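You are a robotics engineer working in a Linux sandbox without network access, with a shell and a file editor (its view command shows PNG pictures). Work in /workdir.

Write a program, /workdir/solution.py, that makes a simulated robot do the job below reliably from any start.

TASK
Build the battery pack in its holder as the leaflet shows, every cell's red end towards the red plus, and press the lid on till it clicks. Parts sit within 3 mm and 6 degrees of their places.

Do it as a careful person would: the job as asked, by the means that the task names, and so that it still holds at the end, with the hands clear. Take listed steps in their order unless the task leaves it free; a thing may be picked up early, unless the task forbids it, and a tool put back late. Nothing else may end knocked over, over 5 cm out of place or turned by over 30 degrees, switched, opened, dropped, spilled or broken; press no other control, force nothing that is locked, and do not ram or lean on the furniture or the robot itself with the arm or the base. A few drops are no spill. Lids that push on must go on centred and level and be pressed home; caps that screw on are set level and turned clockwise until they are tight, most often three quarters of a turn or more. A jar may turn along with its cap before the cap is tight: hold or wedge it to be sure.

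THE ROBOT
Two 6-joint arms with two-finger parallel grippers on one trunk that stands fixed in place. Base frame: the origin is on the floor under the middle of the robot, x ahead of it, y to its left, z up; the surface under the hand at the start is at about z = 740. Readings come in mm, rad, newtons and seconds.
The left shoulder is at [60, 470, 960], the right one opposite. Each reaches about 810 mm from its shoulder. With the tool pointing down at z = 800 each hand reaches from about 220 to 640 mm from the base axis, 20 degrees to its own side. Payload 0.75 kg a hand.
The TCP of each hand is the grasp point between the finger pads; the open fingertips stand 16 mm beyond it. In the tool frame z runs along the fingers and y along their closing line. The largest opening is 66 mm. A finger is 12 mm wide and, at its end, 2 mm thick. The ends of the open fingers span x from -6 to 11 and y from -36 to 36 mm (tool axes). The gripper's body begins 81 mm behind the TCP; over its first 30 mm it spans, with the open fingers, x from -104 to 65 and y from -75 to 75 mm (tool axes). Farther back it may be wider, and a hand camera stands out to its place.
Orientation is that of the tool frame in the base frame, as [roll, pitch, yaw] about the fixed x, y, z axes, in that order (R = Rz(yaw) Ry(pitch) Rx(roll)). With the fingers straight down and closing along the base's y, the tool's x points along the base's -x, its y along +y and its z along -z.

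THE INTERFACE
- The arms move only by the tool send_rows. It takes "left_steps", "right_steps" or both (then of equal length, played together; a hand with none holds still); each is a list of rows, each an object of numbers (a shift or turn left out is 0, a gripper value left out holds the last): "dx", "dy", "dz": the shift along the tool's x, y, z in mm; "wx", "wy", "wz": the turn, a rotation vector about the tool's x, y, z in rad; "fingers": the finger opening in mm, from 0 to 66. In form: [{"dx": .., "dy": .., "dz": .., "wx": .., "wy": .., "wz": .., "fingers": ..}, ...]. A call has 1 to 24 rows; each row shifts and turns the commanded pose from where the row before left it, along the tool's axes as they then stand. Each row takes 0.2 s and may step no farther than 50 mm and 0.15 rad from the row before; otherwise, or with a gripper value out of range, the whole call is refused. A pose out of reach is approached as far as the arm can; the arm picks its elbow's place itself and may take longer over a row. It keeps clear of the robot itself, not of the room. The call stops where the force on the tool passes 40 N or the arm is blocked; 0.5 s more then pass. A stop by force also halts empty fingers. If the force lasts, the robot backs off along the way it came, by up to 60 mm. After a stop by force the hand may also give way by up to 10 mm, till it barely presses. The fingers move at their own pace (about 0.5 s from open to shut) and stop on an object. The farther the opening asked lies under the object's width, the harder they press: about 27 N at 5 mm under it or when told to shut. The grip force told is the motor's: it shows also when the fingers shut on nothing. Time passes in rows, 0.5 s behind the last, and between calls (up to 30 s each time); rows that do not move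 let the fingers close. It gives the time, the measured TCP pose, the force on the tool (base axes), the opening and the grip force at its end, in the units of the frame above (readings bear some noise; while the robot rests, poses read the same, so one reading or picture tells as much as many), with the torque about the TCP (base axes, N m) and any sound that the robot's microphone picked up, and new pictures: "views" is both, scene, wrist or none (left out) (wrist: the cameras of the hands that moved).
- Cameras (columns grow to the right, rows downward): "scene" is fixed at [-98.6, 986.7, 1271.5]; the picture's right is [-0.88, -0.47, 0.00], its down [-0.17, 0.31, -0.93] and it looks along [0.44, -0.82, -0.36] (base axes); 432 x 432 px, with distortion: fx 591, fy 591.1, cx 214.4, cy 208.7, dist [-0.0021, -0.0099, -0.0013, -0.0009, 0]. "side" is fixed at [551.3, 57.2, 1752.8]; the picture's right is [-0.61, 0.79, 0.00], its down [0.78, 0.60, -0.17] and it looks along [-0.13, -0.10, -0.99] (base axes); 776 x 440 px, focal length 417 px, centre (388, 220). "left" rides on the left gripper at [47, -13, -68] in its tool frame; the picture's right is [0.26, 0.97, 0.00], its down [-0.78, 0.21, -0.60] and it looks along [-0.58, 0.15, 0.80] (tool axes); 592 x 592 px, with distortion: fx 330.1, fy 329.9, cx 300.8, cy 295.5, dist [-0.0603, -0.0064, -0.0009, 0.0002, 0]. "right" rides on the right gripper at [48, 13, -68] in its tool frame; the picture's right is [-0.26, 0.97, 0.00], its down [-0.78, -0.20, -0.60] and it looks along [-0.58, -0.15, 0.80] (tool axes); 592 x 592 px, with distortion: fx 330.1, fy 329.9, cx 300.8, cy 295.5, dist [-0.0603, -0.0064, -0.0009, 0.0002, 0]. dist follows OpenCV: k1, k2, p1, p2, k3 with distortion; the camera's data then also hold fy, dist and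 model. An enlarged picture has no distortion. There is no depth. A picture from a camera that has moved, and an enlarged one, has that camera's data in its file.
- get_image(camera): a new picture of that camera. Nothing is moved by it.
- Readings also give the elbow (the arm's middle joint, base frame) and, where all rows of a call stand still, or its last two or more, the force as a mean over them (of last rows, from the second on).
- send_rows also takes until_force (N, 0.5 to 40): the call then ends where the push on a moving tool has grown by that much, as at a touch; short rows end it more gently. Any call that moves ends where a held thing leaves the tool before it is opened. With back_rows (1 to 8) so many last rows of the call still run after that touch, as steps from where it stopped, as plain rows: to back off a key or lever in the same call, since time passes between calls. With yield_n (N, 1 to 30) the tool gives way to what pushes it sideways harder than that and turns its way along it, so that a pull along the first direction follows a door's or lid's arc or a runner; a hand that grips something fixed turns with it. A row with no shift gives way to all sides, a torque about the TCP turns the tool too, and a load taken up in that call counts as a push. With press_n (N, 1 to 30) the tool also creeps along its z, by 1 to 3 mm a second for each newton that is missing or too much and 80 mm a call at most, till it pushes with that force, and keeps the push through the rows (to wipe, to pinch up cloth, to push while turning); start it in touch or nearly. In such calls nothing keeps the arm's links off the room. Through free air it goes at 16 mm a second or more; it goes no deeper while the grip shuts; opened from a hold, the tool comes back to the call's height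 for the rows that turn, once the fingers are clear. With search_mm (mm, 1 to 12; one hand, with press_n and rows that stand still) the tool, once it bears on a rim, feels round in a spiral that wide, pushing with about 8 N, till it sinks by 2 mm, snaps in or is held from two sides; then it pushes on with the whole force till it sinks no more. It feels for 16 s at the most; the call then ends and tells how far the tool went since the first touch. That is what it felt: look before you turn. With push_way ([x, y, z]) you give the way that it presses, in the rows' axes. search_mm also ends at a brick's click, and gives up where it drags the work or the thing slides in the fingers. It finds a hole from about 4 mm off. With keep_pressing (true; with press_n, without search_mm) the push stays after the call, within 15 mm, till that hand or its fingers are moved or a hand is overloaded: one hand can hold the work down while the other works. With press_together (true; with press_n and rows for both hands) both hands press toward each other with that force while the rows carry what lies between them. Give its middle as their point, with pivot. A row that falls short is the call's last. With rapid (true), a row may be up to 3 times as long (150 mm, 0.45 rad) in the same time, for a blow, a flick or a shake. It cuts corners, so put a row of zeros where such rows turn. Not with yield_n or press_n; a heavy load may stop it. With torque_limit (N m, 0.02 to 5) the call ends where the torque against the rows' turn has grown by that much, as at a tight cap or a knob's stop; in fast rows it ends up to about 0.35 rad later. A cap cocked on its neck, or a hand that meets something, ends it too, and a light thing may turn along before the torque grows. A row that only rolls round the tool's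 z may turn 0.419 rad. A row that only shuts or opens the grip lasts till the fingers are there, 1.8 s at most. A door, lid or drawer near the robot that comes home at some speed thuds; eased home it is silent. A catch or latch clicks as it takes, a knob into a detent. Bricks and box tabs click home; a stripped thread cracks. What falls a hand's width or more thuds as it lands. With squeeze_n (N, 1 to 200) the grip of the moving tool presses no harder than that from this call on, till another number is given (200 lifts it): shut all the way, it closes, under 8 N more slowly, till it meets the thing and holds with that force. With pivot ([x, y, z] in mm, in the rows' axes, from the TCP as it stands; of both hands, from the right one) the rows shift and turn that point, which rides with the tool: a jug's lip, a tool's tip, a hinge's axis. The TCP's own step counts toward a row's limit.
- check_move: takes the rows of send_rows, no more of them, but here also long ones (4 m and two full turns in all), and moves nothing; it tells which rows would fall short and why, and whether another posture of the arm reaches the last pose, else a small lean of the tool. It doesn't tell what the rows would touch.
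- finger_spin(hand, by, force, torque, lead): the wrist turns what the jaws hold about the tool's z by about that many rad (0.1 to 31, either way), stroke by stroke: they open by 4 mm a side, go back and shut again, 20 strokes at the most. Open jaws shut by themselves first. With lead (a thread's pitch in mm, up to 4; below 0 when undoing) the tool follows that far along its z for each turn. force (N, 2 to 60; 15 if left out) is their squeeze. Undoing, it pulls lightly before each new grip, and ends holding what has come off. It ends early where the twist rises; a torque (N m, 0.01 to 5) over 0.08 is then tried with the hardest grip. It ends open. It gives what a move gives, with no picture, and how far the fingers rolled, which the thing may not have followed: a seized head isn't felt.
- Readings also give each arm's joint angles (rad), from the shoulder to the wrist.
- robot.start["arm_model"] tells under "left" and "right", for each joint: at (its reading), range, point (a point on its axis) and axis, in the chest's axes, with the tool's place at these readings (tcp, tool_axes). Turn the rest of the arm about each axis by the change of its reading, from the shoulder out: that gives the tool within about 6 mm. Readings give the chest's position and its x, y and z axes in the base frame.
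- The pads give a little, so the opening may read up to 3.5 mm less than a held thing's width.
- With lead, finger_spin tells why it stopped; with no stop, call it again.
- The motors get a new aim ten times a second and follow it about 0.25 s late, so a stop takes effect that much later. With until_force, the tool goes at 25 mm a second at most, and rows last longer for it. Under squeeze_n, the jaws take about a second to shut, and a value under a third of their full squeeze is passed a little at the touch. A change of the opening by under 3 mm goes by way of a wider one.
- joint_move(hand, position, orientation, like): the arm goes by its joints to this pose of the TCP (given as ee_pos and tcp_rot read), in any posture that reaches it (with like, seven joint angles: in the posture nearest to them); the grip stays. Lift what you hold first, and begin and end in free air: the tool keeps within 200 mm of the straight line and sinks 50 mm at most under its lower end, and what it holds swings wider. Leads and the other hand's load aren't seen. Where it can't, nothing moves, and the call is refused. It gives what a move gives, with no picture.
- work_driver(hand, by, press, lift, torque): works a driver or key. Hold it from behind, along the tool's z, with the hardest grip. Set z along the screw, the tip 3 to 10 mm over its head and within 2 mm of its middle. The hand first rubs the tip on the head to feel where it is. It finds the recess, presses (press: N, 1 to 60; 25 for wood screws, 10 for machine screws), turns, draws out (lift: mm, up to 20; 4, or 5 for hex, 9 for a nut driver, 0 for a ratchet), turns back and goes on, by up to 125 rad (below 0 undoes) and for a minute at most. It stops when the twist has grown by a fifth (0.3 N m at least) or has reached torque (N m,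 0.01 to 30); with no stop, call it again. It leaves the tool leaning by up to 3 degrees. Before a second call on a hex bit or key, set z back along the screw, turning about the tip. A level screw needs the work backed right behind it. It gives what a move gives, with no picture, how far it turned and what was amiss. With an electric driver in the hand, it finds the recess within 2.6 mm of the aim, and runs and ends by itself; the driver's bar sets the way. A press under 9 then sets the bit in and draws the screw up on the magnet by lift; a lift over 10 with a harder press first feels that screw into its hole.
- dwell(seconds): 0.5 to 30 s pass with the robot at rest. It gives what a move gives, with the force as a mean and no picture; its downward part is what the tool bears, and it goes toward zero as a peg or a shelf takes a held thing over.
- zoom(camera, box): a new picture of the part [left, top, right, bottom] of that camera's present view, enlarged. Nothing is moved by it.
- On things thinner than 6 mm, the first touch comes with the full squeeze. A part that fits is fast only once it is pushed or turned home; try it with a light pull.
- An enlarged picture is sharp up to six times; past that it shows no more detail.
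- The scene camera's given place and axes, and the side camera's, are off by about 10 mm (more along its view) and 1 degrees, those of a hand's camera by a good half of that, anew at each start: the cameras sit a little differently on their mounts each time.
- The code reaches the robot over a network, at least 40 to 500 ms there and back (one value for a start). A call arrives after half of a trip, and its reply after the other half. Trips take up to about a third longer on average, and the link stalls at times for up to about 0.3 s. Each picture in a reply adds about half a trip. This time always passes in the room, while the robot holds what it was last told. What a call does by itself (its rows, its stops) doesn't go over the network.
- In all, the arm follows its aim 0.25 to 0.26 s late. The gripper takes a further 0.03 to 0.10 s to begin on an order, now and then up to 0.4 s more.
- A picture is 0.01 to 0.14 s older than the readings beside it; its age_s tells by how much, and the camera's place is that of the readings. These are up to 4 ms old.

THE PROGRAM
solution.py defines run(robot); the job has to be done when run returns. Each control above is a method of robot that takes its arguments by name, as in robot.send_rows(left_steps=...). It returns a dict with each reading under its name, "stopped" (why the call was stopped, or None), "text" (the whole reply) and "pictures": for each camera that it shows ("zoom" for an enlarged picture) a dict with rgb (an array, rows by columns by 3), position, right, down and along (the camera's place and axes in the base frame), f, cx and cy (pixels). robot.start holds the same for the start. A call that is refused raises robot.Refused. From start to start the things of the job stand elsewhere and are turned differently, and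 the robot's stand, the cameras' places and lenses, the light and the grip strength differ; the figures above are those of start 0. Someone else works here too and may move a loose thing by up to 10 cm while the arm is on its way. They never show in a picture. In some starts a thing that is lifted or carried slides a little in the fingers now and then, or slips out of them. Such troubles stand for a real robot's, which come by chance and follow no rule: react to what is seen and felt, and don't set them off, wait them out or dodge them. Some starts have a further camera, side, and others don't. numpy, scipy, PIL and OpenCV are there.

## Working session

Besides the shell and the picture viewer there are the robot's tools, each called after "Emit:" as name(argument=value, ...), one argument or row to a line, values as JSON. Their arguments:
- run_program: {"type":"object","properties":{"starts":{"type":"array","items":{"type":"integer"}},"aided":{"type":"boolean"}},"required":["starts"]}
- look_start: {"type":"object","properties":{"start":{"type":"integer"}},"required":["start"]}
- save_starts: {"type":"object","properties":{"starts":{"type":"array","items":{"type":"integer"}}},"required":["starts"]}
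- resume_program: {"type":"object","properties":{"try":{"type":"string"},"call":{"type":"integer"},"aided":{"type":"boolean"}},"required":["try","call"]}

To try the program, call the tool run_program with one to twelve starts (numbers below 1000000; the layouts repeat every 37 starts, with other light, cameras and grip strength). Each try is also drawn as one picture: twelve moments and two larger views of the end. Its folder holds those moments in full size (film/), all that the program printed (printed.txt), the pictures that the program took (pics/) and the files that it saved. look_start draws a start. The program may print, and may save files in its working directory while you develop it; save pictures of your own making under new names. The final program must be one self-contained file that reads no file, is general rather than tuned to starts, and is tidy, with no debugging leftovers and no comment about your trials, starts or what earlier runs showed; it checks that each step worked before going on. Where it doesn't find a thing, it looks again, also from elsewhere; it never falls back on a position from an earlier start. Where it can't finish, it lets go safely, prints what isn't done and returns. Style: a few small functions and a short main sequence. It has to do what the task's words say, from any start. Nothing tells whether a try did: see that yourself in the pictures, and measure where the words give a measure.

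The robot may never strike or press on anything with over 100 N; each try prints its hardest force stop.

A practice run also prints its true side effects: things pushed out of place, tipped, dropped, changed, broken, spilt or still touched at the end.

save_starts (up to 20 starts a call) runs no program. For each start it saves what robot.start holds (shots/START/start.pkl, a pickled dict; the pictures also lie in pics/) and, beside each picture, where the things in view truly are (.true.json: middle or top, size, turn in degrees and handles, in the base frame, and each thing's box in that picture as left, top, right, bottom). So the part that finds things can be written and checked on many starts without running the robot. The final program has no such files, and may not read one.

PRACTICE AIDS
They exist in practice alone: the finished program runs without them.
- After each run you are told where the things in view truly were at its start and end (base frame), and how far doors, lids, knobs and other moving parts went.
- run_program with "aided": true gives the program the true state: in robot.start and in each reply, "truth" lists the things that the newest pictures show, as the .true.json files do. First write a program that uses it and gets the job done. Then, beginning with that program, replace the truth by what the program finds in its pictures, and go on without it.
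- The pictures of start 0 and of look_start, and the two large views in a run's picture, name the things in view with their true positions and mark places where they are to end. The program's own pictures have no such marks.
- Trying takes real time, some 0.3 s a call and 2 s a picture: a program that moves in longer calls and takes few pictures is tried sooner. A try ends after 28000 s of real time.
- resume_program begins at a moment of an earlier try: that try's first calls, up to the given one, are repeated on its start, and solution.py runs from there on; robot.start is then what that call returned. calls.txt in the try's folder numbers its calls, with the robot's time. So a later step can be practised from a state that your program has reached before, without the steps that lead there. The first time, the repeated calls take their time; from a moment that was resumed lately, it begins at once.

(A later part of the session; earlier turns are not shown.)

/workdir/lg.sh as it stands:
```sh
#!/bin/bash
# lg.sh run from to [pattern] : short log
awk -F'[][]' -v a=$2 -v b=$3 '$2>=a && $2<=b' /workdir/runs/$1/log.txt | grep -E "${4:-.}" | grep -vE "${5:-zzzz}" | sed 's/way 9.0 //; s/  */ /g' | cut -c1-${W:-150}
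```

Emit:
run_program(
  starts=[75,76,78,79,82,87,88,89,97,98,107,109],
  aided=true,
)

```text
start 75: the program ran to its end; ended at 2565 s after 1940 calls; force stops 2, the hardest at 40 N; side effects: none; picture: runs/025_start75/film.png
truly, at the start (base frame, mm): grey pack shell middle [418.0, 48.0, 746.0], turned 78.0 degrees; nickel contact plate middle [517.0, 360.0, 755.0], turned -90.0 degrees; nickel contact plate middle [517.0, 320.0, 755.0], turned -90.0 degrees; nickel contact plate middle [517.0, 280.0, 755.0], turned -90.0 degrees; nickel contact plate middle [517.0, 240.0, 755.0], turned -90.0 degrees; green guard board middle [572.0, 300.0, 755.0], turned -90.0 degrees; blue pack connector middle [449.0, 340.0, 749.0], turned -56.0 degrees; white thermal cutout middle [468.0, 191.0, 748.0], turned 153.0 degrees; lithium cell middle [514.0, -187.0, 755.0], turned -92.0 degrees; lithium cell middle [511.0, -271.0, 755.0], turned 88.0 degrees; lithium cell middle [552.0, -188.0, 755.0], turned -92.0 degrees; lithium cell middle [549.0, -272.0, 755.0], turned -92.0 degrees; lithium cell middle [590.0, -190.0, 755.0], turned 88.0 degrees; lithium cell middle [587.0, -274.0, 755.0], turned -92.0 degrees; lithium cell middle [628.0, -191.0, 755.0], turned 88.0 degrees; lithium cell middle [625.0, -275.0, 755.0], turned -92.0 degrees
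truly, at the end (base frame, mm): grey pack shell middle [559.0, 40.0, 754.0], turned -90.0 degrees; nickel contact plate middle [544.0, -64.0, 760.0], turned -90.0 degrees; nickel contact plate middle [545.0, 5.0, 760.0], turned -90.0 degrees; nickel contact plate middle [545.0, 74.0, 760.0], turned -90.0 degrees; nickel contact plate middle [545.0, 143.0, 760.0], turned -90.0 degrees; green guard board middle [589.0, 79.0, 760.0], turned -90.0 degrees; blue pack connector middle [589.0, -6.0, 760.0], turned 90.0 degrees; white thermal cutout middle [589.0, -48.0, 759.0], turned -89.0 degrees; lithium cell middle [567.0, -30.0, 760.0], turned -90.0 degrees; lithium cell middle [567.0, 108.0, 760.0], turned -90.0 degrees; lithium cell middle [545.0, 108.0, 760.0], turned -90.0 degrees; lithium cell middle [567.0, 40.0, 760.0], turned -90.0 degrees; lithium cell middle [522.0, 109.0, 760.0], turned -90.0 degrees; lithium cell middle [544.0, 40.0, 760.0], turned -90.0 degrees; lithium cell middle [523.0, 40.0, 760.0], turned -90.0 degrees; lithium cell middle [545.0, -29.0, 760.0], turned -90.0 degrees
Trying again: the cell is not in the hand
Trying again: the cell is no longer where it was
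seated 18 calls 1940

start 76: the program ran to its end; ended at 2239 s after 1461 calls; force stops 1, the hardest at 40 N; side effects: none; picture: runs/025_start76/film.png
truly, at the start (base frame, mm): grey pack shell middle [405.0, 79.0, 746.0], turned -97.0 degrees; nickel contact plate middle [487.0, 361.0, 755.0], turned -84.0 degrees; nickel contact plate middle [491.0, 322.0, 755.0], turned -84.0 degrees; nickel contact plate middle [496.0, 282.0, 755.0], turned -84.0 degrees; nickel contact plate middle [500.0, 242.0, 755.0], turned -84.0 degrees; green guard board middle [548.0, 308.0, 755.0], turned -84.0 degrees; blue pack connector middle [391.0, 323.0, 749.0], turned 59.0 degrees; white thermal cutout middle [648.0, 54.0, 748.0], turned 107.0 degrees; lithium cell middle [446.0, -173.0, 755.0], turned -88.0 degrees; lithium cell middle [449.0, -257.0, 755.0], turned 92.0 degrees; lithium cell middle [484.0, -172.0, 755.0], turned -88.0 degrees; lithium cell middle [487.0, -256.0, 755.0], turned -88.0 degrees; lithium cell middle [522.0, -171.0, 755.0], turned 92.0 degrees; lithium cell middle [525.0, -255.0, 755.0], turned -88.0 degrees; lithium cell middle [560.0, -170.0, 755.0], turned 92.0 degrees; lithium cell middle [563.0, -254.0, 755.0], turned -88.0 degrees
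truly, at the end (base frame, mm): grey pack shell middle [559.0, 40.0, 754.0], turned -90.0 degrees; nickel contact plate middle [544.0, -64.0, 760.0], turned -90.0 degrees; nickel contact plate middle [544.0, 5.0, 760.0], turned -90.0 degrees; nickel contact plate middle [543.0, 74.0, 760.0], turned -90.0 degrees; nickel contact plate middle [544.0, 143.0, 760.0], turned -90.0 degrees; green guard board middle [589.0, 79.0, 760.0], turned -90.0 degrees; blue pack connector middle [588.0, -6.0, 760.0], turned 90.0 degrees; white thermal cutout middle [589.0, -48.0, 759.0], turned 89.0 degrees; lithium cell middle [567.0, 40.0, 760.0], turned -90.0 degrees; lithium cell middle [566.0, 108.0, 760.0], turned -90.0 degrees; lithium cell middle [567.0, -30.0, 760.0], turned -90.0 degrees; lithium cell middle [544.0, 108.0, 760.0], turned -90.0 degrees; lithium cell middle [522.0, 39.0, 760.0], turned -90.0 degrees; lithium cell middle [544.0, 40.0, 760.0], turned -90.0 degrees; lithium cell middle [522.0, -30.0, 760.0], turned -90.0 degrees; lithium cell middle [522.0, 108.0, 760.0], turned -90.0 degrees
Trying again: the board is no longer where it was
Trying again: the fingers closed on more than the cell
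Trying again: the cell is no longer where it was
seated 18 calls 1461

start 78: the program ran to its end; ended at 4088 s after 2242 calls; force stops 1, the hardest at 40 N; side effects: none; picture: runs/025_start78/film.png
truly, at the start (base frame, mm): grey pack shell middle [390.0, 61.0, 746.0], turned -90.0 degrees; nickel contact plate middle [406.0, 386.0, 755.0], turned -92.0 degrees; nickel contact plate middle [404.0, 346.0, 755.0], turned -92.0 degrees; nickel contact plate middle [402.0, 306.0, 755.0], turned -92.0 degrees; nickel contact plate middle [401.0, 266.0, 755.0], turned -92.0 degrees; green guard board middle [458.0, 324.0, 755.0], turned -92.0 degrees; blue pack connector middle [659.0, 140.0, 749.0], turned -86.0 degrees; white thermal cutout middle [679.0, 221.0, 748.0], turned -46.0 degrees; lithium cell middle [371.0, -145.0, 755.0], turned -78.0 degrees; lithium cell middle [388.0, -228.0, 755.0], turned 102.0 degrees; lithium cell middle [408.0, -138.0, 755.0], turned -78.0 degrees; lithium cell middle [425.0, -220.0, 755.0], turned -78.0 degrees; lithium cell middle [445.0, -130.0, 755.0], turned 102.0 degrees; lithium cell middle [462.0, -212.0, 755.0], turned -78.0 degrees; lithium cell middle [483.0, -122.0, 755.0], turned 102.0 degrees; lithium cell middle [500.0, -205.0, 755.0], turned -78.0 degrees
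truly, at the end (base frame, mm): grey pack shell middle [559.0, 90.0, 754.0], turned -90.0 degrees; nickel contact plate middle [545.0, 124.0, 760.0], turned -90.0 degrees; nickel contact plate middle [545.0, 194.0, 760.0], turned -90.0 degrees; nickel contact plate middle [545.0, -14.0, 760.0], turned -90.0 degrees; nickel contact plate middle [545.0, 55.0, 760.0], turned -90.0 degrees; green guard board middle [589.0, 130.0, 760.0], turned -90.0 degrees; blue pack connector middle [589.0, 43.0, 760.0], turned -90.0 degrees; white thermal cutout middle [589.0, 2.0, 759.0], turned -88.0 degrees; lithium cell middle [566.0, 159.0, 760.0], turned -90.0 degrees; lithium cell middle [567.0, 21.0, 760.0], turned -90.0 degrees; lithium cell middle [567.0, 89.0, 760.0], turned -90.0 degrees; lithium cell middle [544.0, 90.0, 760.0], turned -90.0 degrees; lithium cell middle [522.0, 89.0, 760.0], turned -90.0 degrees; lithium cell middle [545.0, 159.0, 760.0], turned -90.0 degrees; lithium cell middle [522.0, 21.0, 760.0], turned -90.0 degrees; lithium cell middle [522.0, 159.0, 760.0], turned -90.0 degrees
Trying again: the plate is no longer where it was
Trying again: the fingers closed on more than the plate
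Trying again: the fingers closed on more than the plate
Trying again: the fingers closed on more than the plate
Trying again: the fingers closed on more than the plate
Trying again: the plate is no longer where it was
Trying again: the plate is no longer where it was
Trying again: the plate is no longer where it was
Trying again: the cell is no longer where it was
Trying again: the cell has moved
Trying again: the lid has moved
seated 18 calls 2242

start 79: the program ran to its end; ended at 2165 s after 903 calls; force stops 0; side effects: none; picture: runs/025_start79/film.png
truly, at the start (base frame, mm): grey pack shell middle [407.0, 34.0, 746.0], turned -112.0 degrees; nickel contact plate middle [459.0, 353.0, 755.0], turned -76.0 degrees; nickel contact plate middle [468.0, 314.0, 755.0], turned -76.0 degrees; nickel contact plate middle [478.0, 275.0, 755.0], turned -76.0 degrees; nickel contact plate middle [487.0, 236.0, 755.0], turned -76.0 degrees; green guard board middle [526.0, 308.0, 755.0], turned -76.0 degrees; blue pack connector middle [634.0, 71.0, 749.0], turned 80.0 degrees; white thermal cutout middle [391.0, 237.0, 748.0], turned -66.0 degrees; lithium cell middle [485.0, -177.0, 755.0], turned -89.0 degrees; lithium cell middle [486.0, -261.0, 755.0], turned 91.0 degrees; lithium cell middle [523.0, -177.0, 755.0], turned -89.0 degrees; lithium cell middle [524.0, -261.0, 755.0], turned -89.0 degrees; lithium cell middle [561.0, -176.0, 755.0], turned 91.0 degrees; lithium cell middle [562.0, -260.0, 755.0], turned -89.0 degrees; lithium cell middle [599.0, -176.0, 755.0], turned 91.0 degrees; lithium cell middle [600.0, -260.0, 755.0], turned -89.0 degrees
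truly, at the end (base frame, mm): grey pack shell middle [558.0, 40.0, 754.0], turned -90.0 degrees; nickel contact plate middle [459.0, 353.0, 755.0], turned -76.0 degrees; nickel contact plate middle [468.0, 314.0, 755.0], turned -76.0 degrees; nickel contact plate middle [478.0, 275.0, 755.0], turned -76.0 degrees; nickel contact plate middle [487.0, 236.0, 755.0], turned -76.0 degrees; green guard board middle [526.0, 308.0, 755.0], turned -76.0 degrees; blue pack connector middle [634.0, 71.0, 749.0], turned 80.0 degrees; white thermal cutout middle [391.0, 237.0, 748.0], turned -66.0 degrees; lithium cell middle [485.0, -177.0, 755.0], turned -89.0 degrees; lithium cell middle [486.0, -261.0, 755.0], turned 91.0 degrees; lithium cell middle [523.0, -177.0, 755.0], turned -89.0 degrees; lithium cell middle [524.0, -261.0, 755.0], turned -89.0 degrees; lithium cell middle [561.0, -176.0, 755.0], turned 91.0 degrees; lithium cell middle [562.0, -260.0, 755.0], turned -89.0 degrees; lithium cell middle [599.0, -176.0, 755.0], turned 91.0 degrees; lithium cell middle [600.0, -260.0, 755.0], turned -89.0 degrees
Trying again: the plate has moved
Trying again: the plate is not in the hand
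Trying again: the plate is no longer where it was
Trying again: the plate is no longer where it was
Trying again: the plate is no longer where it was
Trying again: the plate is no longer where it was
Trying again: the plate is no longer where it was
Trying again: the plate is no longer where it was
Trying again: the plate is no longer where it was
Trying again: the plate is no longer where it was
Traceback (most recent call last):
  File "solution.py", line 1749, in run
    install(world, kind, base, local)
    ~~~~~~~^^^^^^^^^^^^^^^^^^^^^^^^^^
  File "solution.py", line 1582, in install
    raise Trouble(f"a {kind} could not be put in")
<run_path>.Trouble: a plate could not be put in

seated 1 calls 903

start 82: the program ran to its end; ended at 1657 s after 1003 calls; force stops 2, the hardest at 40 N; side effects: none; picture: runs/025_start82/film.png
truly, at the start (base frame, mm): grey pack shell middle [349.0, 145.0, 746.0], turned 75.0 degrees; nickel contact plate middle [527.0, 413.0, 755.0], turned -100.0 degrees; nickel contact plate middle [520.0, 374.0, 755.0], turned -100.0 degrees; nickel contact plate middle [513.0, 334.0, 755.0], turned -100.0 degrees; nickel contact plate middle [506.0, 295.0, 755.0], turned -100.0 degrees; green guard board middle [571.0, 344.0, 755.0], turned -100.0 degrees; blue pack connector middle [331.0, -19.0, 749.0], turned 27.0 degrees; white thermal cutout middle [333.0, 366.0, 748.0], turned -147.0 degrees; lithium cell middle [389.0, -110.0, 755.0], turned -91.0 degrees; lithium cell middle [387.0, -194.0, 755.0], turned 89.0 degrees; lithium cell middle [427.0, -111.0, 755.0], turned -91.0 degrees; lithium cell middle [425.0, -195.0, 755.0], turned -91.0 degrees; lithium cell middle [465.0, -111.0, 755.0],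 turned 89.0 degrees; lithium cell middle [463.0, -195.0, 755.0], turned -91.0 degrees; lithium cell middle [503.0, -112.0, 755.0], turned 89.0 degrees; lithium cell middle [501.0, -196.0, 755.0], turned -91.0 degrees
truly, at the end (base frame, mm): grey pack shell middle [509.0, 89.0, 754.0], turned -90.0 degrees; nickel contact plate middle [495.0, 124.0, 760.0], turned -89.0 degrees; nickel contact plate middle [495.0, 193.0, 760.0], turned -90.0 degrees; nickel contact plate middle [495.0, -14.0, 760.0], turned -90.0 degrees; nickel contact plate middle [495.0, 55.0, 760.0], turned -90.0 degrees; green guard board middle [539.0, 130.0, 760.0], turned -90.0 degrees; blue pack connector middle [539.0, 44.0, 760.0], turned 90.0 degrees; lithium cell middle [517.0, 159.0, 760.0], turned -90.0 degrees; lithium cell middle [517.0, 21.0, 760.0], turned -90.0 degrees; lithium cell middle [517.0, 89.0, 760.0], turned -90.0 degrees; lithium cell middle [472.0, 159.0, 760.0], turned -90.0 degrees; lithium cell middle [495.0, 20.0, 760.0], turned -90.0 degrees; lithium cell middle [495.0, 89.0, 760.0], turned -90.0 degrees; lithium cell middle [472.0, 20.0, 760.0], turned -90.0 degrees; lithium cell middle [472.0, 89.0, 760.0], turned -90.0 degrees; lithium cell middle [495.0, 158.0, 760.0], turned -90.0 degrees
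Trying again: the cell is no longer where it was
seated 18 calls 1003

start 87: the program ran to its end; ended at 2455 s after 1845 calls; force stops 1, the hardest at 40 N; side effects: none; picture: runs/025_start87/film.png
truly, at the start (base frame, mm): grey pack shell middle [361.0, 5.0, 746.0], turned -85.0 degrees; nickel contact plate middle [471.0, 296.0, 755.0], turned -90.0 degrees; nickel contact plate middle [471.0, 256.0, 755.0], turned -90.0 degrees; nickel contact plate middle [471.0, 216.0, 755.0], turned -90.0 degrees; nickel contact plate middle [471.0, 176.0, 755.0], turned -90.0 degrees; green guard board middle [526.0, 236.0, 755.0], turned -90.0 degrees; blue pack connector middle [400.0, 275.0, 749.0], turned 127.0 degrees; white thermal cutout middle [370.0, 339.0, 748.0], turned -176.0 degrees; lithium cell middle [369.0, -186.0, 755.0], turned -115.0 degrees; lithium cell middle [333.0, -262.0, 755.0], turned 65.0 degrees; lithium cell middle [404.0, -203.0, 755.0], turned -115.0 degrees; lithium cell middle [368.0, -279.0, 755.0], turned -115.0 degrees; lithium cell middle [438.0, -219.0, 755.0], turned 65.0 degrees; lithium cell middle [402.0, -295.0, 755.0], turned -115.0 degrees; lithium cell middle [472.0, -235.0, 755.0], turned 65.0 degrees; lithium cell middle [437.0, -311.0, 755.0], turned -115.0 degrees
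truly, at the end (base frame, mm): grey pack shell middle [508.0, -10.0, 754.0], turned -90.0 degrees; nickel contact plate middle [493.0, -113.0, 760.0], turned -90.0 degrees; nickel contact plate middle [495.0, -44.0, 760.0], turned -90.0 degrees; nickel contact plate middle [494.0, 24.0, 760.0], turned -90.0 degrees; nickel contact plate middle [493.0, 93.0, 760.0], turned -90.0 degrees; green guard board middle [538.0, 29.0, 760.0], turned -90.0 degrees; blue pack connector middle [538.0, -57.0, 760.0], turned -90.0 degrees; white thermal cutout middle [539.0, -98.0, 759.0], turned -90.0 degrees; lithium cell middle [493.0, 58.0, 760.0], turned -90.0 degrees; lithium cell middle [515.0, 58.0, 760.0], turned -90.0 degrees; lithium cell middle [516.0, -10.0, 760.0], turned -90.0 degrees; lithium cell middle [472.0, -78.0, 760.0], turned -90.0 degrees; lithium cell middle [516.0, -79.0, 760.0], turned -90.0 degrees; lithium cell middle [471.0, -10.0, 760.0], turned -90.0 degrees; lithium cell middle [494.0, -10.0, 760.0], turned -90.0 degrees; lithium cell middle [471.0, 58.0, 760.0], turned -90.0 degrees
seated 18 calls 1845

start 88: the program ran to its end; ended at 1716 s after 1027 calls; force stops 0; side effects: none; picture: runs/025_start88/film.png
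truly, at the start (base frame, mm): grey pack shell middle [418.0, 90.0, 746.0], turned -90.0 degrees; nickel contact plate middle [530.0, 402.0, 755.0], turned -93.0 degrees; nickel contact plate middle [528.0, 362.0, 755.0], turned -93.0 degrees; nickel contact plate middle [526.0, 322.0, 755.0], turned -93.0 degrees; nickel contact plate middle [524.0, 282.0, 755.0], turned -93.0 degrees; green guard board middle [582.0, 339.0, 755.0], turned -93.0 degrees; blue pack connector middle [402.0, 294.0, 749.0], turned -168.0 degrees; white thermal cutout middle [434.0, 262.0, 748.0], turned -180.0 degrees; lithium cell middle [432.0, -98.0, 755.0], turned -107.0 degrees; lithium cell middle [407.0, -179.0, 755.0], turned 73.0 degrees; lithium cell middle [468.0, -109.0, 755.0], turned -107.0 degrees; lithium cell middle [444.0, -190.0, 755.0], turned -107.0 degrees; lithium cell middle [504.0, -121.0, 755.0], turned 73.0 degrees; lithium cell middle [480.0, -201.0, 755.0], turned -107.0 degrees; lithium cell middle [541.0, -132.0, 755.0], turned 73.0 degrees; lithium cell middle [516.0, -212.0, 755.0], turned -107.0 degrees
truly, at the end (base frame, mm): grey pack shell middle [559.0, 90.0, 754.0], turned -90.0 degrees; nickel contact plate middle [545.0, -14.0, 760.0], turned -89.0 degrees; nickel contact plate middle [545.0, 55.0, 760.0], turned -90.0 degrees; nickel contact plate middle [545.0, 124.0, 760.0], turned -91.0 degrees; nickel contact plate middle [544.0, 193.0, 760.0], turned -90.0 degrees; green guard board middle [589.0, 130.0, 760.0], turned -90.0 degrees; blue pack connector middle [588.0, 43.0, 760.0], turned -90.0 degrees; white thermal cutout middle [589.0, 2.0, 759.0], turned -89.0 degrees; lithium cell middle [567.0, 158.0, 760.0], turned -90.0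 degrees; lithium cell middle [567.0, 21.0, 760.0], turned -90.0 degrees; lithium cell middle [566.0, 89.0, 760.0], turned -90.0 degrees; lithium cell middle [545.0, 89.0, 760.0], turned -90.0 degrees; lithium cell middle [545.0, 159.0, 760.0], turned -90.0 degrees; lithium cell middle [544.0, 21.0, 760.0], turned -90.0 degrees; lithium cell middle [523.0, 91.0, 760.0], turned -90.0 degrees; lithium cell middle [522.0, 159.0, 760.0], turned -89.0 degrees
seated 18 calls 1027

start 89: the program ran to its end; ended at 3138 s after 1447 calls; force stops 0; side effects: none; picture: runs/025_start89/film.png
truly, at the start (base frame, mm): grey pack shell middle [307.0, -26.0, 746.0], turned -87.0 degrees; nickel contact plate middle [419.0, 270.0, 755.0], turned -97.0 degrees; nickel contact plate middle [414.0, 230.0, 755.0], turned -97.0 degrees; nickel contact plate middle [409.0, 191.0, 755.0], turned -97.0 degrees; nickel contact plate middle [404.0, 151.0, 755.0], turned -97.0 degrees; green guard board middle [466.0, 204.0, 755.0], turned -97.0 degrees; blue pack connector middle [540.0, 61.0, 749.0], turned 27.0 degrees; white thermal cutout middle [329.0, 192.0, 748.0], turned 74.0 degrees; lithium cell middle [290.0, -271.0, 755.0], turned -94.0 degrees; lithium cell middle [284.0, -355.0, 755.0], turned 86.0 degrees; lithium cell middle [328.0, -274.0, 755.0], turned -94.0 degrees; lithium cell middle [322.0, -357.0, 755.0], turned -94.0 degrees; lithium cell middle [366.0, -276.0, 755.0], turned 86.0 degrees; lithium cell middle [360.0, -360.0, 755.0], turned -94.0 degrees; lithium cell middle [404.0, -279.0, 755.0], turned 86.0 degrees; lithium cell middle [398.0, -363.0, 755.0], turned -94.0 degrees
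truly, at the end (base frame, mm): grey pack shell middle [459.0, -60.0, 754.0], turned -90.0 degrees; nickel contact plate middle [445.0, -25.0, 760.0], turned -90.0 degrees; nickel contact plate middle [445.0, -94.0, 760.0], turned -89.0 degrees; nickel contact plate middle [445.0, 44.0, 760.0], turned -90.0 degrees; nickel contact plate middle [444.0, -163.0, 760.0], turned -90.0 degrees; green guard board middle [489.0, -20.0, 760.0], turned -90.0 degrees; blue pack connector middle [489.0, -105.0, 760.0], turned 90.0 degrees; white thermal cutout middle [489.0, -147.0, 759.0], turned 90.0 degrees; lithium cell middle [291.0, -271.0, 755.0], turned -94.0 degrees; lithium cell middle [467.0, 10.0, 760.0], turned -90.0 degrees; lithium cell middle [329.0, -273.0, 755.0], turned -94.0 degrees; lithium cell middle [323.0, -357.0, 755.0], turned -94.0 degrees; lithium cell middle [467.0, -60.0, 760.0], turned -90.0 degrees; lithium cell middle [361.0, -360.0, 755.0], turned -94.0 degrees; lithium cell middle [467.0, -128.0, 760.0], turned -90.0 degrees; lithium cell middle [448.0, -56.0, 769.0], turned -96.0 degrees
Trying again: the shell is not in the hand
Trying again: no shell was found within reach
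Trying again: the fingers did not get down
Trying again: the fingers closed on more than the shell
Trying again: the fingers closed on more than the shell
Trying again: no shell was found within reach
Trying again: the shell is no longer where it was
Trying again: the shell is not in the hand
Trying again: the fingers did not get down
Trying again: the cell is not in the hand
Trying again: no cell was found within reach
Trying again: no cell was found within reach
Trying again: no cell was found within reach
Trying again: no cell was found within reach
Trying again: no cell was found within reach
Trying again: no cell was found within reach
Trying again: no cell was found within reach
Trying again: no cell was found within reach
Traceback (most recent call last):
  File "solution.py", line 1749, in run
    install(world, kind, base, local)
    ~~~~~~~^^^^^^^^^^^^^^^^^^^^^^^^^^
  File "solution.py", line 1582, in install
    raise Trouble(f"a {kind} could not be put in")
<run_path>.Trouble: a cell could not be put in

seated 12 calls 1447

start 97: the program ran to its end; ended at 2842 s after 1941 calls; force stops 0; side effects: none; picture: runs/025_start97/film.png
truly, at the start (base frame, mm): grey pack shell middle [293.0, -109.0, 746.0], turned -89.0 degrees; nickel contact plate middle [376.0, 219.0, 755.0], turned -95.0 degrees; nickel contact plate middle [372.0, 179.0, 755.0], turned -95.0 degrees; nickel contact plate middle [368.0, 139.0, 755.0], turned -95.0 degrees; nickel contact plate middle [364.0, 99.0, 755.0], turned -95.0 degrees; green guard board middle [425.0, 154.0, 755.0], turned -95.0 degrees; blue pack connector middle [268.0, 110.0, 749.0], turned -78.0 degrees; white thermal cutout middle [286.0, 40.0, 748.0], turned 140.0 degrees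; lithium cell middle [361.0, -329.0, 755.0], turned -83.0 degrees; lithium cell middle [371.0, -413.0, 755.0], turned 97.0 degrees; lithium cell middle [399.0, -325.0, 755.0], turned -83.0 degrees; lithium cell middle [409.0, -408.0, 755.0], turned -83.0 degrees; lithium cell middle [437.0, -320.0, 755.0], turned 97.0 degrees; lithium cell middle [447.0, -404.0, 755.0], turned -83.0 degrees; lithium cell middle [475.0, -316.0, 755.0], turned 97.0 degrees; lithium cell middle [484.0, -399.0, 755.0], turned -83.0 degrees
truly, at the end (base frame, mm): grey pack shell middle [459.0, -110.0, 754.0], turned -90.0 degrees; nickel contact plate middle [444.0, -75.0, 760.0], turned -91.0 degrees; nickel contact plate middle [445.0, -144.0, 760.0], turned -90.0 degrees; nickel contact plate middle [445.0, -6.0, 760.0], turned -90.0 degrees; green guard board middle [489.0, -70.0, 760.0], turned -90.0 degrees; blue pack connector middle [488.0, -155.0, 760.0], turned -90.0 degrees; white thermal cutout middle [488.0, -198.0, 759.0], turned -90.0 degrees; lithium cell middle [422.0, -40.0, 760.0], turned -90.0 degrees; lithium cell middle [467.0, -40.0, 760.0], turned -90.0 degrees; lithium cell middle [445.0, -178.0, 760.0], turned -90.0 degrees; lithium cell middle [422.0, -178.0, 760.0], turned -90.0 degrees; lithium cell middle [467.0, -110.0, 760.0], turned -90.0 degrees; lithium cell middle [466.0, -178.0, 760.0], turned -90.0 degrees; lithium cell middle [445.0, -40.0, 760.0], turned -90.0 degrees; lithium cell middle [423.0, -110.0, 760.0], turned -90.0 degrees; lithium cell middle [445.0, -110.0, 760.0], turned -90.0 degrees
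seated 18 calls 1941

start 98: the program ran to its end; ended at 1613 s after 1070 calls; force stops 1, the hardest at 40 N; side effects: none; picture: runs/025_start98/film.png
truly, at the start (base frame, mm): grey pack shell middle [301.0, -97.0, 746.0], turned -90.0 degrees; nickel contact plate middle [318.0, 210.0, 755.0], turned -103.0 degrees; nickel contact plate middle [309.0, 171.0, 755.0], turned -103.0 degrees; nickel contact plate middle [300.0, 132.0, 755.0], turned -103.0 degrees; nickel contact plate middle [290.0, 93.0, 755.0], turned -103.0 degrees; green guard board middle [358.0, 139.0, 755.0], turned -103.0 degrees; blue pack connector middle [477.0, 63.0, 749.0], turned -175.0 degrees; white thermal cutout middle [438.0, 67.0, 748.0], turned 101.0 degrees; lithium cell middle [375.0, -330.0, 755.0], turned -83.0 degrees; lithium cell middle [385.0, -413.0, 755.0], turned 97.0 degrees; lithium cell middle [413.0, -325.0, 755.0], turned -83.0 degrees; lithium cell middle [423.0, -409.0, 755.0], turned -83.0 degrees; lithium cell middle [451.0, -321.0, 755.0], turned 97.0 degrees; lithium cell middle [461.0, -404.0, 755.0], turned -83.0 degrees; lithium cell middle [489.0, -317.0, 755.0], turned 97.0 degrees; lithium cell middle [498.0, -400.0, 755.0], turned -83.0 degrees
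truly, at the end (base frame, mm): grey pack shell middle [459.0, -111.0, 754.0], turned -90.0 degrees; nickel contact plate middle [445.0, -76.0, 760.0], turned -90.0 degrees; nickel contact plate middle [445.0, -7.0, 760.0], turned -90.0 degrees; nickel contact plate middle [445.0, -145.0, 760.0], turned -89.0 degrees; nickel contact plate middle [445.0, -214.0, 760.0], turned -90.0 degrees; green guard board middle [489.0, -71.0, 760.0], turned -90.0 degrees; blue pack connector middle [488.0, -157.0, 760.0], turned 90.0 degrees; white thermal cutout middle [489.0, -198.0, 759.0], turned 90.0 degrees; lithium cell middle [444.0, -179.0, 760.0], turned -90.0 degrees; lithium cell middle [467.0, -41.0, 760.0], turned -90.0 degrees; lithium cell middle [445.0, -110.0, 760.0], turned -90.0 degrees; lithium cell middle [422.0, -180.0, 760.0], turned -90.0 degrees; lithium cell middle [467.0, -110.0, 760.0], turned -90.0 degrees; lithium cell middle [467.0, -179.0, 760.0], turned -90.0 degrees; lithium cell middle [445.0, -41.0, 760.0], turned -90.0 degrees; lithium cell middle [422.0, -42.0, 760.0], turned -90.0 degrees
Trying again: the fingers did not get down
Trying again: the fingers did not get down
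Trying again: an arm is held up
Trying again: the connector is not in the hand
Trying again: the cell is not in the hand
seated 18 calls 1070

start 107: the program ran to its end; ended at 1801 s after 1342 calls; force stops 2, the hardest at 40 N; side effects: none; picture: runs/025_start107/film.png
truly, at the start (base frame, mm): grey pack shell middle [409.0, -61.0, 746.0], turned -114.0 degrees; nickel contact plate middle [549.0, 278.0, 755.0], turned -95.0 degrees; nickel contact plate middle [546.0, 238.0, 755.0], turned -95.0 degrees; nickel contact plate middle [542.0, 198.0, 755.0], turned -95.0 degrees; nickel contact plate middle [538.0, 158.0, 755.0], turned -95.0 degrees; green guard board middle [598.0, 213.0, 755.0], turned -95.0 degrees; blue pack connector middle [440.0, 249.0, 749.0], turned -8.0 degrees; white thermal cutout middle [357.0, 99.0, 748.0], turned 50.0 degrees; lithium cell middle [407.0, -266.0, 755.0], turned -89.0 degrees; lithium cell middle [408.0, -350.0, 755.0], turned 91.0 degrees; lithium cell middle [445.0, -266.0, 755.0], turned -89.0 degrees; lithium cell middle [446.0, -350.0, 755.0], turned -89.0 degrees; lithium cell middle [483.0, -265.0, 755.0], turned 91.0 degrees; lithium cell middle [484.0, -349.0, 755.0], turned -89.0 degrees; lithium cell middle [521.0, -265.0, 755.0], turned 91.0 degrees; lithium cell middle [522.0, -349.0, 755.0], turned -89.0 degrees
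truly, at the end (base frame, mm): grey pack shell middle [559.0, -59.0, 754.0], turned -90.0 degrees; nickel contact plate middle [545.0, -94.0, 760.0], turned -90.0 degrees; nickel contact plate middle [545.0, -163.0, 760.0], turned -90.0 degrees; nickel contact plate middle [545.0, -25.0, 760.0], turned -90.0 degrees; nickel contact plate middle [544.0, 44.0, 760.0], turned -90.0 degrees; green guard board middle [589.0, -20.0, 760.0], turned -90.0 degrees; blue pack connector middle [589.0, -105.0, 760.0], turned 90.0 degrees; white thermal cutout middle [589.0, -148.0, 759.0], turned 90.0 degrees; lithium cell middle [545.0, -59.0, 760.0], turned -90.0 degrees; lithium cell middle [567.0, 10.0, 760.0], turned -90.0 degrees; lithium cell middle [567.0, -128.0, 760.0], turned -90.0 degrees; lithium cell middle [522.0, -128.0, 760.0], turned -90.0 degrees; lithium cell middle [567.0, -59.0, 760.0], turned -90.0 degrees; lithium cell middle [523.0, 10.0, 760.0], turned -90.0 degrees; lithium cell middle [544.0, 10.0, 760.0], turned -90.0 degrees; lithium cell middle [522.0, -60.0, 760.0], turned -90.0 degrees
seated 18 calls 1342

start 109: the program ran to its end; ended at 2362 s after 1191 calls; force stops 0; side effects: none; picture: runs/025_start109/film.png
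truly, at the start (base frame, mm): grey pack shell middle [365.0, -40.0, 746.0], turned 74.0 degrees; nickel contact plate middle [401.0, 309.0, 755.0], turned -95.0 degrees; nickel contact plate middle [398.0, 269.0, 755.0], turned -95.0 degrees; nickel contact plate middle [395.0, 229.0, 755.0], turned -95.0 degrees; nickel contact plate middle [391.0, 189.0, 755.0], turned -95.0 degrees; green guard board middle [451.0, 244.0, 755.0], turned -95.0 degrees; blue pack connector middle [298.0, 228.0, 749.0], turned -19.0 degrees; white thermal cutout middle [313.0, 332.0, 748.0], turned 171.0 degrees; lithium cell middle [424.0, -239.0, 755.0], turned -88.0 degrees; lithium cell middle [427.0, -323.0, 755.0], turned 92.0 degrees; lithium cell middle [462.0, -238.0, 755.0], turned -88.0 degrees; lithium cell middle [465.0, -322.0, 755.0], turned -88.0 degrees; lithium cell middle [500.0, -237.0, 755.0], turned 92.0 degrees; lithium cell middle [503.0, -321.0, 755.0], turned -88.0 degrees; lithium cell middle [538.0, -236.0, 755.0], turned 92.0 degrees; lithium cell middle [541.0, -320.0, 755.0], turned -88.0 degrees
truly, at the end (base frame, mm): grey pack shell middle [509.0, -9.0, 754.0], turned -90.0 degrees; nickel contact plate middle [495.0, -44.0, 760.0], turned -89.0 degrees; nickel contact plate middle [495.0, 25.0, 760.0], turned -90.0 degrees; nickel contact plate middle [495.0, -113.0, 760.0], turned -90.0 degrees; nickel contact plate middle [495.0, 94.0, 760.0], turned -90.0 degrees; green guard board middle [539.0, 30.0, 760.0], turned -90.0 degrees; white thermal cutout middle [539.0, -97.0, 759.0], turned -90.0 degrees; lithium cell middle [495.0, -9.0, 760.0], turned -90.0 degrees; lithium cell middle [516.0, 59.0, 760.0], turned -90.0 degrees; lithium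 cell middle [517.0, -78.0, 760.0], turned -90.0 degrees; lithium cell middle [495.0, -79.0, 760.0], turned -90.0 degrees; lithium cell middle [517.0, -9.0, 760.0], turned -89.0 degrees; lithium cell middle [472.0, -10.0, 760.0], turned -90.0 degrees; lithium cell middle [494.0, 59.0, 760.0], turned -90.0 degrees; lithium cell middle [472.0, -79.0, 760.0], turned -90.0 degrees; lithium cell middle [472.0, 59.0, 760.0], turned -90.0 degrees
Trying again: the cell is not in the hand
Trying again: the cell is not in the hand
seated 18 calls 1191
```

```bash
cd /workdir; cp -r src src_v6; python st.py 025 1100
```

```text
start75  [77]shelL>:t [109]shelL:x*5+ [200]platL:+ [232]platL:+ [265]platL:axxaax+ [348]platL>:t [374]platR:xax*5at [485]platR:xxxaxaxxt [596]platR:x*5aaat [713]platR:+ [745]boarL:+ [779]connL:a+xaa+aat [885]connR:xaxx+?? [975]cutoL>:t [1005]cutoR:a+ [1050]cellR>:t [1077]cellL:+ [1112]cellR>:FLS [1136]cellR>:t [1164]cellL:xx+ [1223]cellR:axa*6t [1376]cellR:+ [1412]cellR>:t [1442]cellL:+ [1478]cellR>:t [1507]cellL:+ [1543]cellR>:t [1574]cellR:+ [1614]cellR>:t [1642]cellL:+ [1674]cellR>:LS [1684]cellR>:t [1712]cellL:xx+ [1768]cellR:+?*5L [1814]cellR:xxxa+ [1891]INSP [1900]lidL:+F
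start76  [77]shelL:+ [111]platL:+ [142]platL:+ [174]platL:+ [206]platL>:t [232]platR:+ [263]boarL:LS [274]boarL:+ [306]connL:a+ [349]cutoL>:t [371]cutoR:+ [403]cellR>:t [431]cellL:+ [470]cellR>:t [502]cellL:x+?*5L [564]cellL:S [583]cellR:+ [618]cellR>:t [648]cellL:+??? [689]cellR>:t [717]cellL:x+ [760]cellR:+ [793]cellR>:t [822]cellL:+ [856]cellR>:t [889]cellL:LS [899]cellR:+ [934]cellR:+? [970]INSP [979]lidL>:tL [1022]lidL:t [1054]lidL:axxax*4tL [1246]lidL:xaxaaaxxt [1419]lidL:+F
start78  [177]shelL:+ [271]platL:LS [339]platL:+ [438]platL:S [516]platR>:S [595]platR>:S [676]platR>:S [754]platR>:LS [825]platL:x+ [925]platL:LS [993]platL:ax+ [1105]platR>:LS [1119]platL:aaaxxxa+ [1209]boarL:x+ [1253]connL:+xax*4at [1359]connL:+??? [1400]cutoL:aa+ [1456]cellL:LS [1466]cellL:+ [1502]cellL:S [1508]cellL:+ [1540]cellR:t [1572]cellL:x+ [1614]cellR>:t [1645]cellL:x+ [1691]cellR>:t [1723]cellL:x+ [1767]cellR:a+ [1812]cellR>:t [1839]cellL:+ [1876]cellR>:t [1907]cellL:+ [1942]cellR:+? [1980]INSP [1987]lidL:x*8t [2109]lidL:S [2115]lidL:x*4axx+F
start79  [174]shelL:+ [265]platL:S [333]platL:LS [412]platL:LS [481]platL:LS [550]platL:LS [619]platL:LS [688]platL:LS [757]platL:LS [826]platL:LS [895]platL:LS !<run_path>.Trouble: a plate could not be put in
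start82  [78]shelL:axxx+ [153]platL:xa+ [201]platL:+ [231]platL:+ [260]platL:x+ [298]boarL:+ [331]connL:axxxa+ [407]cutoL:+ [440]cellL:a+ [476]cellL:a+ [520]cellR:+ [554]cellR>:LS [563]cellR>:t [590]cellL:+ [627]cellR>:t [657]cellL:+ [696]cellR:xx+ [754]cellR>:t [781]cellL:+ [815]cellR>:t [845]cellL:x+ [889]cellR:+ [923]INSP [934]lidL:xx+FF
start87  [80]shelR:x+ [127]platL:xax*6t [242]platL:+ [271]platL:xx+ [325]platL:ax*4a+ [405]platL>:t [430]platR:x*4axxxt [548]platR:x*8t [661]platR:+ [692]boarL:x+ [742]connL:a+ [781]cutoL>:t [807]cutoR:x*4axxxt [908]cutoR:xxx+ [961]cellR:xaxx+ [1037]cellR:+ [1066]cellR:x*4+ [1139]cellR:+??? [1177]cellR:+ [1214]cellR:x+ [1259]cellR>:t [1289]cellL:+ [1328]cellR:x*4+ [1405]cellR:x*4+ [1477]INSP [1482]lidL>:t [1514]lidR:xxxax*4t [1645]lidR:xxxaxaaatL [1801]lidL:+F
start88  [75]shelL:+ [114]platL:+ [147]platL:x+ [189]platL:x+ [233]platL:+ [263]boarL:+ [302]connL:+ [332]cutoL:+ [366]cellL:+ [394]cellR>:t [425]cellL:x+ [466]cellR>:t [497]cellL:x+ [546]cellR>:t [579]cellL:+? [618]cellR>:t [650]cellL:+ [683]cellR>:t [714]cellL:+ [753]cellR>:t [784]cellL:+ [819]cellR>:t [853]cellL:+ [890]cellR:+ [925]INSP [936]lidL>:t [972]lidL:x+(snap)
start89  [99]shelR:LSF?*5L*18S?*5L [237]shelR:S?*5L [273]shelR:S?*5L [301]shelR:S?*5L*18S?*5L [436]shelL:LS?*5L [456]shelL:xax*6t [585]shelL:FLS [605]shelL:a+ [645]platL:+ [677]platL:xx+ [723]platL>:t [749]platR:x+ [796]platL>:t [823]platR:xx+ [883]boarL:S [907]boarL:+ [934]connR:+ [971]cutoL>:t [997]cutoR:+ [1030]cellR:+ [1062]cellR:xxx+ [1123]cellR:+ [1160]cellR:+ [1196]cellR:+?*5L [1244]cellR:FLS?*5L [1276]cellL:L*6S?*5L [1298]cellL:L*6S?*5L [1320]cellL:L*6S?*5L [1342]cellL:L*6S?*5L [1364]cellL:L*6S?*5L [1386]cellL:L*6S?*5L [1408]cellL:L*6S?*5L [1430]cellL:L*6S?*5L !<run_path>.Trouble: a cell could not be put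 in
start97  [90]shelR:xxx+ [151]platL:+ [184]platL>:t [209]platR:x*8t [326]platR:xxx+ [394]platL>:t [422]platR:xxax*5t [541]platR:+ [574]platL>:t [604]platR:x*5axxt [728]platR:+ [758]boarL:+ [792]connR:x*4+ [871]cutoR:xax*6t [983]cutoR:x*8t [1096]cutoR:+ [1125]cellR:axx+ [1189]cellR:+ [1223]cellR:+ [1256]cellR:x*4+ [1327]cellR:+ [1360]cellR:+ [1398]cellR:x*4+ [1470]cellR:x+ [1510]cellR:x*8t [1618]cellR:x*4+ [1691]INSP [1696]lidL>:t [1731]lidR:x*8t [1854]lidR:x*4+(snap)
start98  [76]shelR:x+ [117]platL:r*14S [146]platL:rS [168]platL:rS [174]platL:xx+ [226]platL>:t [252]platR:+ [289]platL>:t [316]platR:x+ [362]platL>:t [389]platR:+ [425]boarR:+ [459]connR:LS [479]connL>:t [509]connR:+ [542]cutoR:aa+ [594]cellR:+ [627]cellR:FLS [649]cellR:+ [682]cellR:x+? [731]cellR:+ [762]cellR:x+ [806]cellR:xxx+ [869]cellR:+ [902]cellR:+ [934]cellR:+?*4 [982]INSP [995]lidL:ax+F
start107  [78]shelR:axxxaxxxt [193]shelR:xxaa+ [264]platL:x+ [310]platL:+ [340]platL>:t [372]platR:xxx+ [442]platL>:t [473]platR:ax*4aa+ [600]boarL>:t [631]boarR:ax+ [681]connL>:t [708]connR:x+ [752]cutoR:x+ [801]cellR:a+ [845]cellR:x+ [890]cellR:a+ [929]cellR:a+ [976]cellR:+ [1010]cellR:+ [1043]cellR>:t [1080]cellR:a+ [1123]cellR:+ [1158]cellR:+ [1194]INSP [1199]lidL:HL [1222]lidL:HL [1244]lidL>:tL [1284]lidR:x+FF
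start109  [96]shelR:+ [133]platL:a+ [176]platL:xx+ [221]platL>:t [247]platR:+ [280]platL>:t [309]platR:+ [345]boarL:x+ [387]connL>:t [412]connR:x+ [455]cutoL>:t [482]cutoR:aa+ [541]cellR:+ [576]cellR:ax+?? [635]cellR:+ [673]cellR:aa+?? [730]cellR:+?*5L [776]cellR:FLS [796]cellR:axa+ [861]cellR:x+?*4 [916]cellR:+?*5L [960]cellR:LS?? [986]cellR:+ [1021]INSP [1032]lidL:HL [1049]lidL>:t [1079]lidR:x*5a+(snap)
```

```bash
cd /workdir; cat ins3.py; W=130 ./lg.sh 025_start97 209 326 "PLAN|grasp|above|down|TRUE|see plate" | cut -c1-120
```

```text
from ins import *
A=attempts(sys.argv[2:])
for a in A:
    if a['kind']==sys.argv[1] and a['ok'] is not None and (a['ok']==False or a['k']>0 or a['kind']!='cell'):
        print(a['run'][-2:],a['n'],a['arm'][0],a['k'],'+' if a['ok'] else 'x','end %.0f %.0f r%.0f'%(a['end'][0],a['end'][1],a['end'][3]),'grip x%.0f p%.0f/%.0f'%(a['grip'][0],a['grip'][4],a['grip'][5]),'above',np.array(a['above'])[[0,1,2,4,5]],'true',a['true'] and np.array(a['true']),'down',np.array(a['down'][:3]))
[209] see plate 0.97/12 (450.5 -0.1 760.2 | -0.0 0.2 0.9) [-0.16 -0.09 -0.02 -0. -0.02 0.01]
[209] see plate 0.85/27 (351.2 26.7 749.1 | -0.7 0.2 80.0) [ 0.55 1.15 0.08 -0.67 0.15 -0.01]
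[209] PLAN plate 1.02 right at (351.3 26.6 749.0 | -0.6 0.1 80.0) grip (-8.8 0.0 17.9 | 0.0 21.0 180.0) direct True
[215] see plate 0.84/27 (351.3 27.2 749.9 | -0.6 0.7 80.1) [0.54 0.13 0.91 0.01 0.52 0.07]
[225] grasp plate 2.0 (-7.1 0.0 17.4 | 0.0 21.7 180.0) was (-7.1 -1.2 17.4 | 0.7 21.7 -179.3)
[228] see plate 0.98/10 (450.6 -0.3 760.2 | -0.0 0.2 0.9) [-0.08 -0.09 0.04 0.02 -0. 0. ]
[228] see plate 0.96/11 (353.1 26.0 781.0 | -0.9 0.9 80.4) [-0.96 -0.01 -0.03 0.04 -0.03 -0. ]
[228] TRUE plate off [-7.74 4.03 -0.12] rel [-0.53 -1.66 0.7 ] tilt 1 mine 1.4 yaw -0.4
[232] see plate 0.96/18 (451.3 0.0 760.2 | -0.0 0.0 0.9) [ 0.25 0. -0.01 -0.06 -0.04 -0.03]
[232] see plate 0.97/11 (454.0 -66.5 789.8 | 0.4 0.5 0.9) [-0.06 -0. -0.01 -0. -0.01 -0.01]
[232] TRUE plate off [-7.15 -6.41 0.21] rel [ 0.21 -0.12 1.03] tilt 0 mine 0.7 yaw -0.9
[234] see plate 0.97/20 (451.3 -0.0 760.3 | -0.0 0.0 0.8) [ 0.16 -0.01 -0.02 -0.04 -0.01 -0.02]
[234] see plate 0.97/11 (454.5 -66.9 783.5 | 0.4 0.2 0.7) [-0.02 -0. -0.01 0. -0.01 0. ]
[234] TRUE plate off [-7.57 -7.01 -0.44] rel [-0.21 -0.7 0.37] tilt 0 mine 0.4 yaw -0.7
[239] above [-0.22 -0.25 1.18 0.23 0.12 -0.08]
[240] down 10.0 [ 0.25 0.16 -0.88 0.18 -0.09 0.15]
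[244] see plate 0.96/20 (451.5 0.2 760.4 | -0.0 -0.0 0.9) [ 0.15 0.06 0.05 -0.04 -0.04 -0.01]
[244] see plate 0.96/11 (454.6 -67.7 781.7 | 0.4 0.2 1.1) [-0.01 -0. -0.01 -0. -0.01 -0. ]
[244] TRUE plate off [-7.69 -6.17 0.35] rel [-0.12 0.23 1.17] tilt 0 mine 0.5 yaw -1.1
[249] above [ 0.31 -0.73 0.4 -0.05 0.35 0.18]
[250] down 10.0 [ 1.52 0.51 -0.66 -0.03 0.18 0.02]
[254] see plate 0.95/21 (451.6 0.3 760.4 | -0.0 -0.0 0.9) [ 0.13 0.02 0.02 -0.02 -0.04 -0.01]
[254] see plate 0.96/11 (452.8 -69.8 778.8 | -0.3 0.4 0.7) [-0.01 0. -0. -0.01 -0.02 -0. ]
[254] TRUE plate off [-7.89 -7.07 0.12] rel [-0.28 -0.46 1.04] tilt 1 mine 0.5 yaw -0.7
[258] above [-0.11 0. 2.46 -0.52 0.38 -0.1 ]
[259] down 10.0 [ 1.07 1.13 -0.79 0.12 -0.12 0.07]
[263] see plate 0.95/20 (451.6 0.3 760.4 | 0.0 -0.1 0.9) [ 0.11 0.04 0.03 -0.01 -0.02 -0.01]
[263] see plate 0.97/11 (455.3 -69.3 781.6 | 0.2 0.0 0.6) [ 0.01 0. 0.02 -0.01 -0.04 0. ]
[263] TRUE plate off [-7.36 -6.57 0.45] rel [0.32 0.06 1.28] tilt 1 mine 0.3 yaw -0.6
[270] above [ 0.52 0.28 1.96 0.02 -0.1 -0.4 ]
[271] down 10.0 [ 0.6 0.75 -1.28 0.36 -0.34 -0.12]
[275] see plate 0.94/20 (451.6 0.4 760.4 | 0.0 -0.1 0.9) [ 0.06 0.01 0.01 0. -0.02 -0.01]
[275] see plate 0.97/11 (456.2 -69.5 781.0 | 0.4 0.3 0.8) [ 0.01 0.01 0.06 -0.03 -0.08 0.01]
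[275] TRUE plate off [-7.33 -7.41 0.07] rel [ 0.38 -0.72 0.93] tilt 1 mine 0.5 yaw -0.7
[279] above [ 0.37 0.42 2.49 -0.18 0.42 -0.29]
[280] down 10.0 [ 1.41 1.21 -1.14 -0.04 0.11 -0.21]
[284] see plate 0.97/20 (451.5 0.3 760.4 | 0.0 -0.1 0.9) [-0.01 -0.04 -0.03 -0. -0. 0. ]
[284] see plate 0.97/11 (453.7 -66.9 780.8 | 0.2 0.1 1.1) [ 0. 0.01 0.04 -0.02 -0.07 0.01]
[284] TRUE plate off [-7.84 -6.92 0.2 ] rel [-0.12 -0.34 1.07] tilt 1 mine 0.2 yaw -1.1
[291] above [ 0.58 0.12 1.22 -0.05 -0.05 0.27]
[292] down 10.0 [ 1.53 0.48 -1.48 0.04 -0.04 0.44]
[296] see plate 0.95/21 (451.7 0.4 760.4 | 0.0 -0.1 0.9) [ 0.08 0.01 0.01 -0.01 -0.01 -0.01]
[296] see plate 0.96/11 (453.2 -68.6 778.8 | -0.0 0.5 1.2) [ 0. 0.01 0.04 -0.02 -0.07 0. ]
[296] TRUE plate off [-7.31 -7.19 0.19] rel [ 0.52 -0.59 1.13] tilt 1 mine 0.6 yaw -1.2
[300] above [ 0.02 0.4 1.81 -0.29 0.4 0.43]
[301] down 10.0 [ 0.45 1.34 -1.27 -0.1 0.26 0.46]
[305] see plate 0.96/20 (451.7 0.5 760.5 | 0.0 -0.1 0.9) [ 0.06 0.06 0.04 -0. -0. -0.01]
[305] see plate 0.97/11 (454.6 -68.2 781.1 | 0.2 0.2 0.7) [ 0. 0. 0.03 -0.01 -0.06 0. ]
[305] TRUE plate off [-7.66 -6.67 -0.08] rel [0.15 0.16 0.79] tilt 1 mine 0.3 yaw -0.7
[310] above [ 0.39 -0.32 0.77 -0.07 0.12 -0.31]
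[311] down 10.0 [ 0.62 1.26 -1.48 0.19 -0.13 -0.43]
[316] see plate 0.96/11 (351.1 -74.0 769.9 | 0.3 0.2 120.3) [-0.03 0. 0.02 -0.01 -0.07 0. ]
[316] TRUE plate off [-2.11 8.33 0.02] rel [ 0.7 -0.84 2.77] tilt 1 mine 0.4 yaw -1.3
[326] see plate 0.92/27 (350.9 -74.3 749.3 | 0.6 0.9 120.0) [ 1.07 -1.1 0.28 0.64 0.9 -0.01]
[326] PLAN plate 1.65 right at (350.9 -74.5 749.1 | 0.6 0.4 120.0) grip (1.3 0.0 19.2 | 0.0 -7.0 0.0) direct True
```

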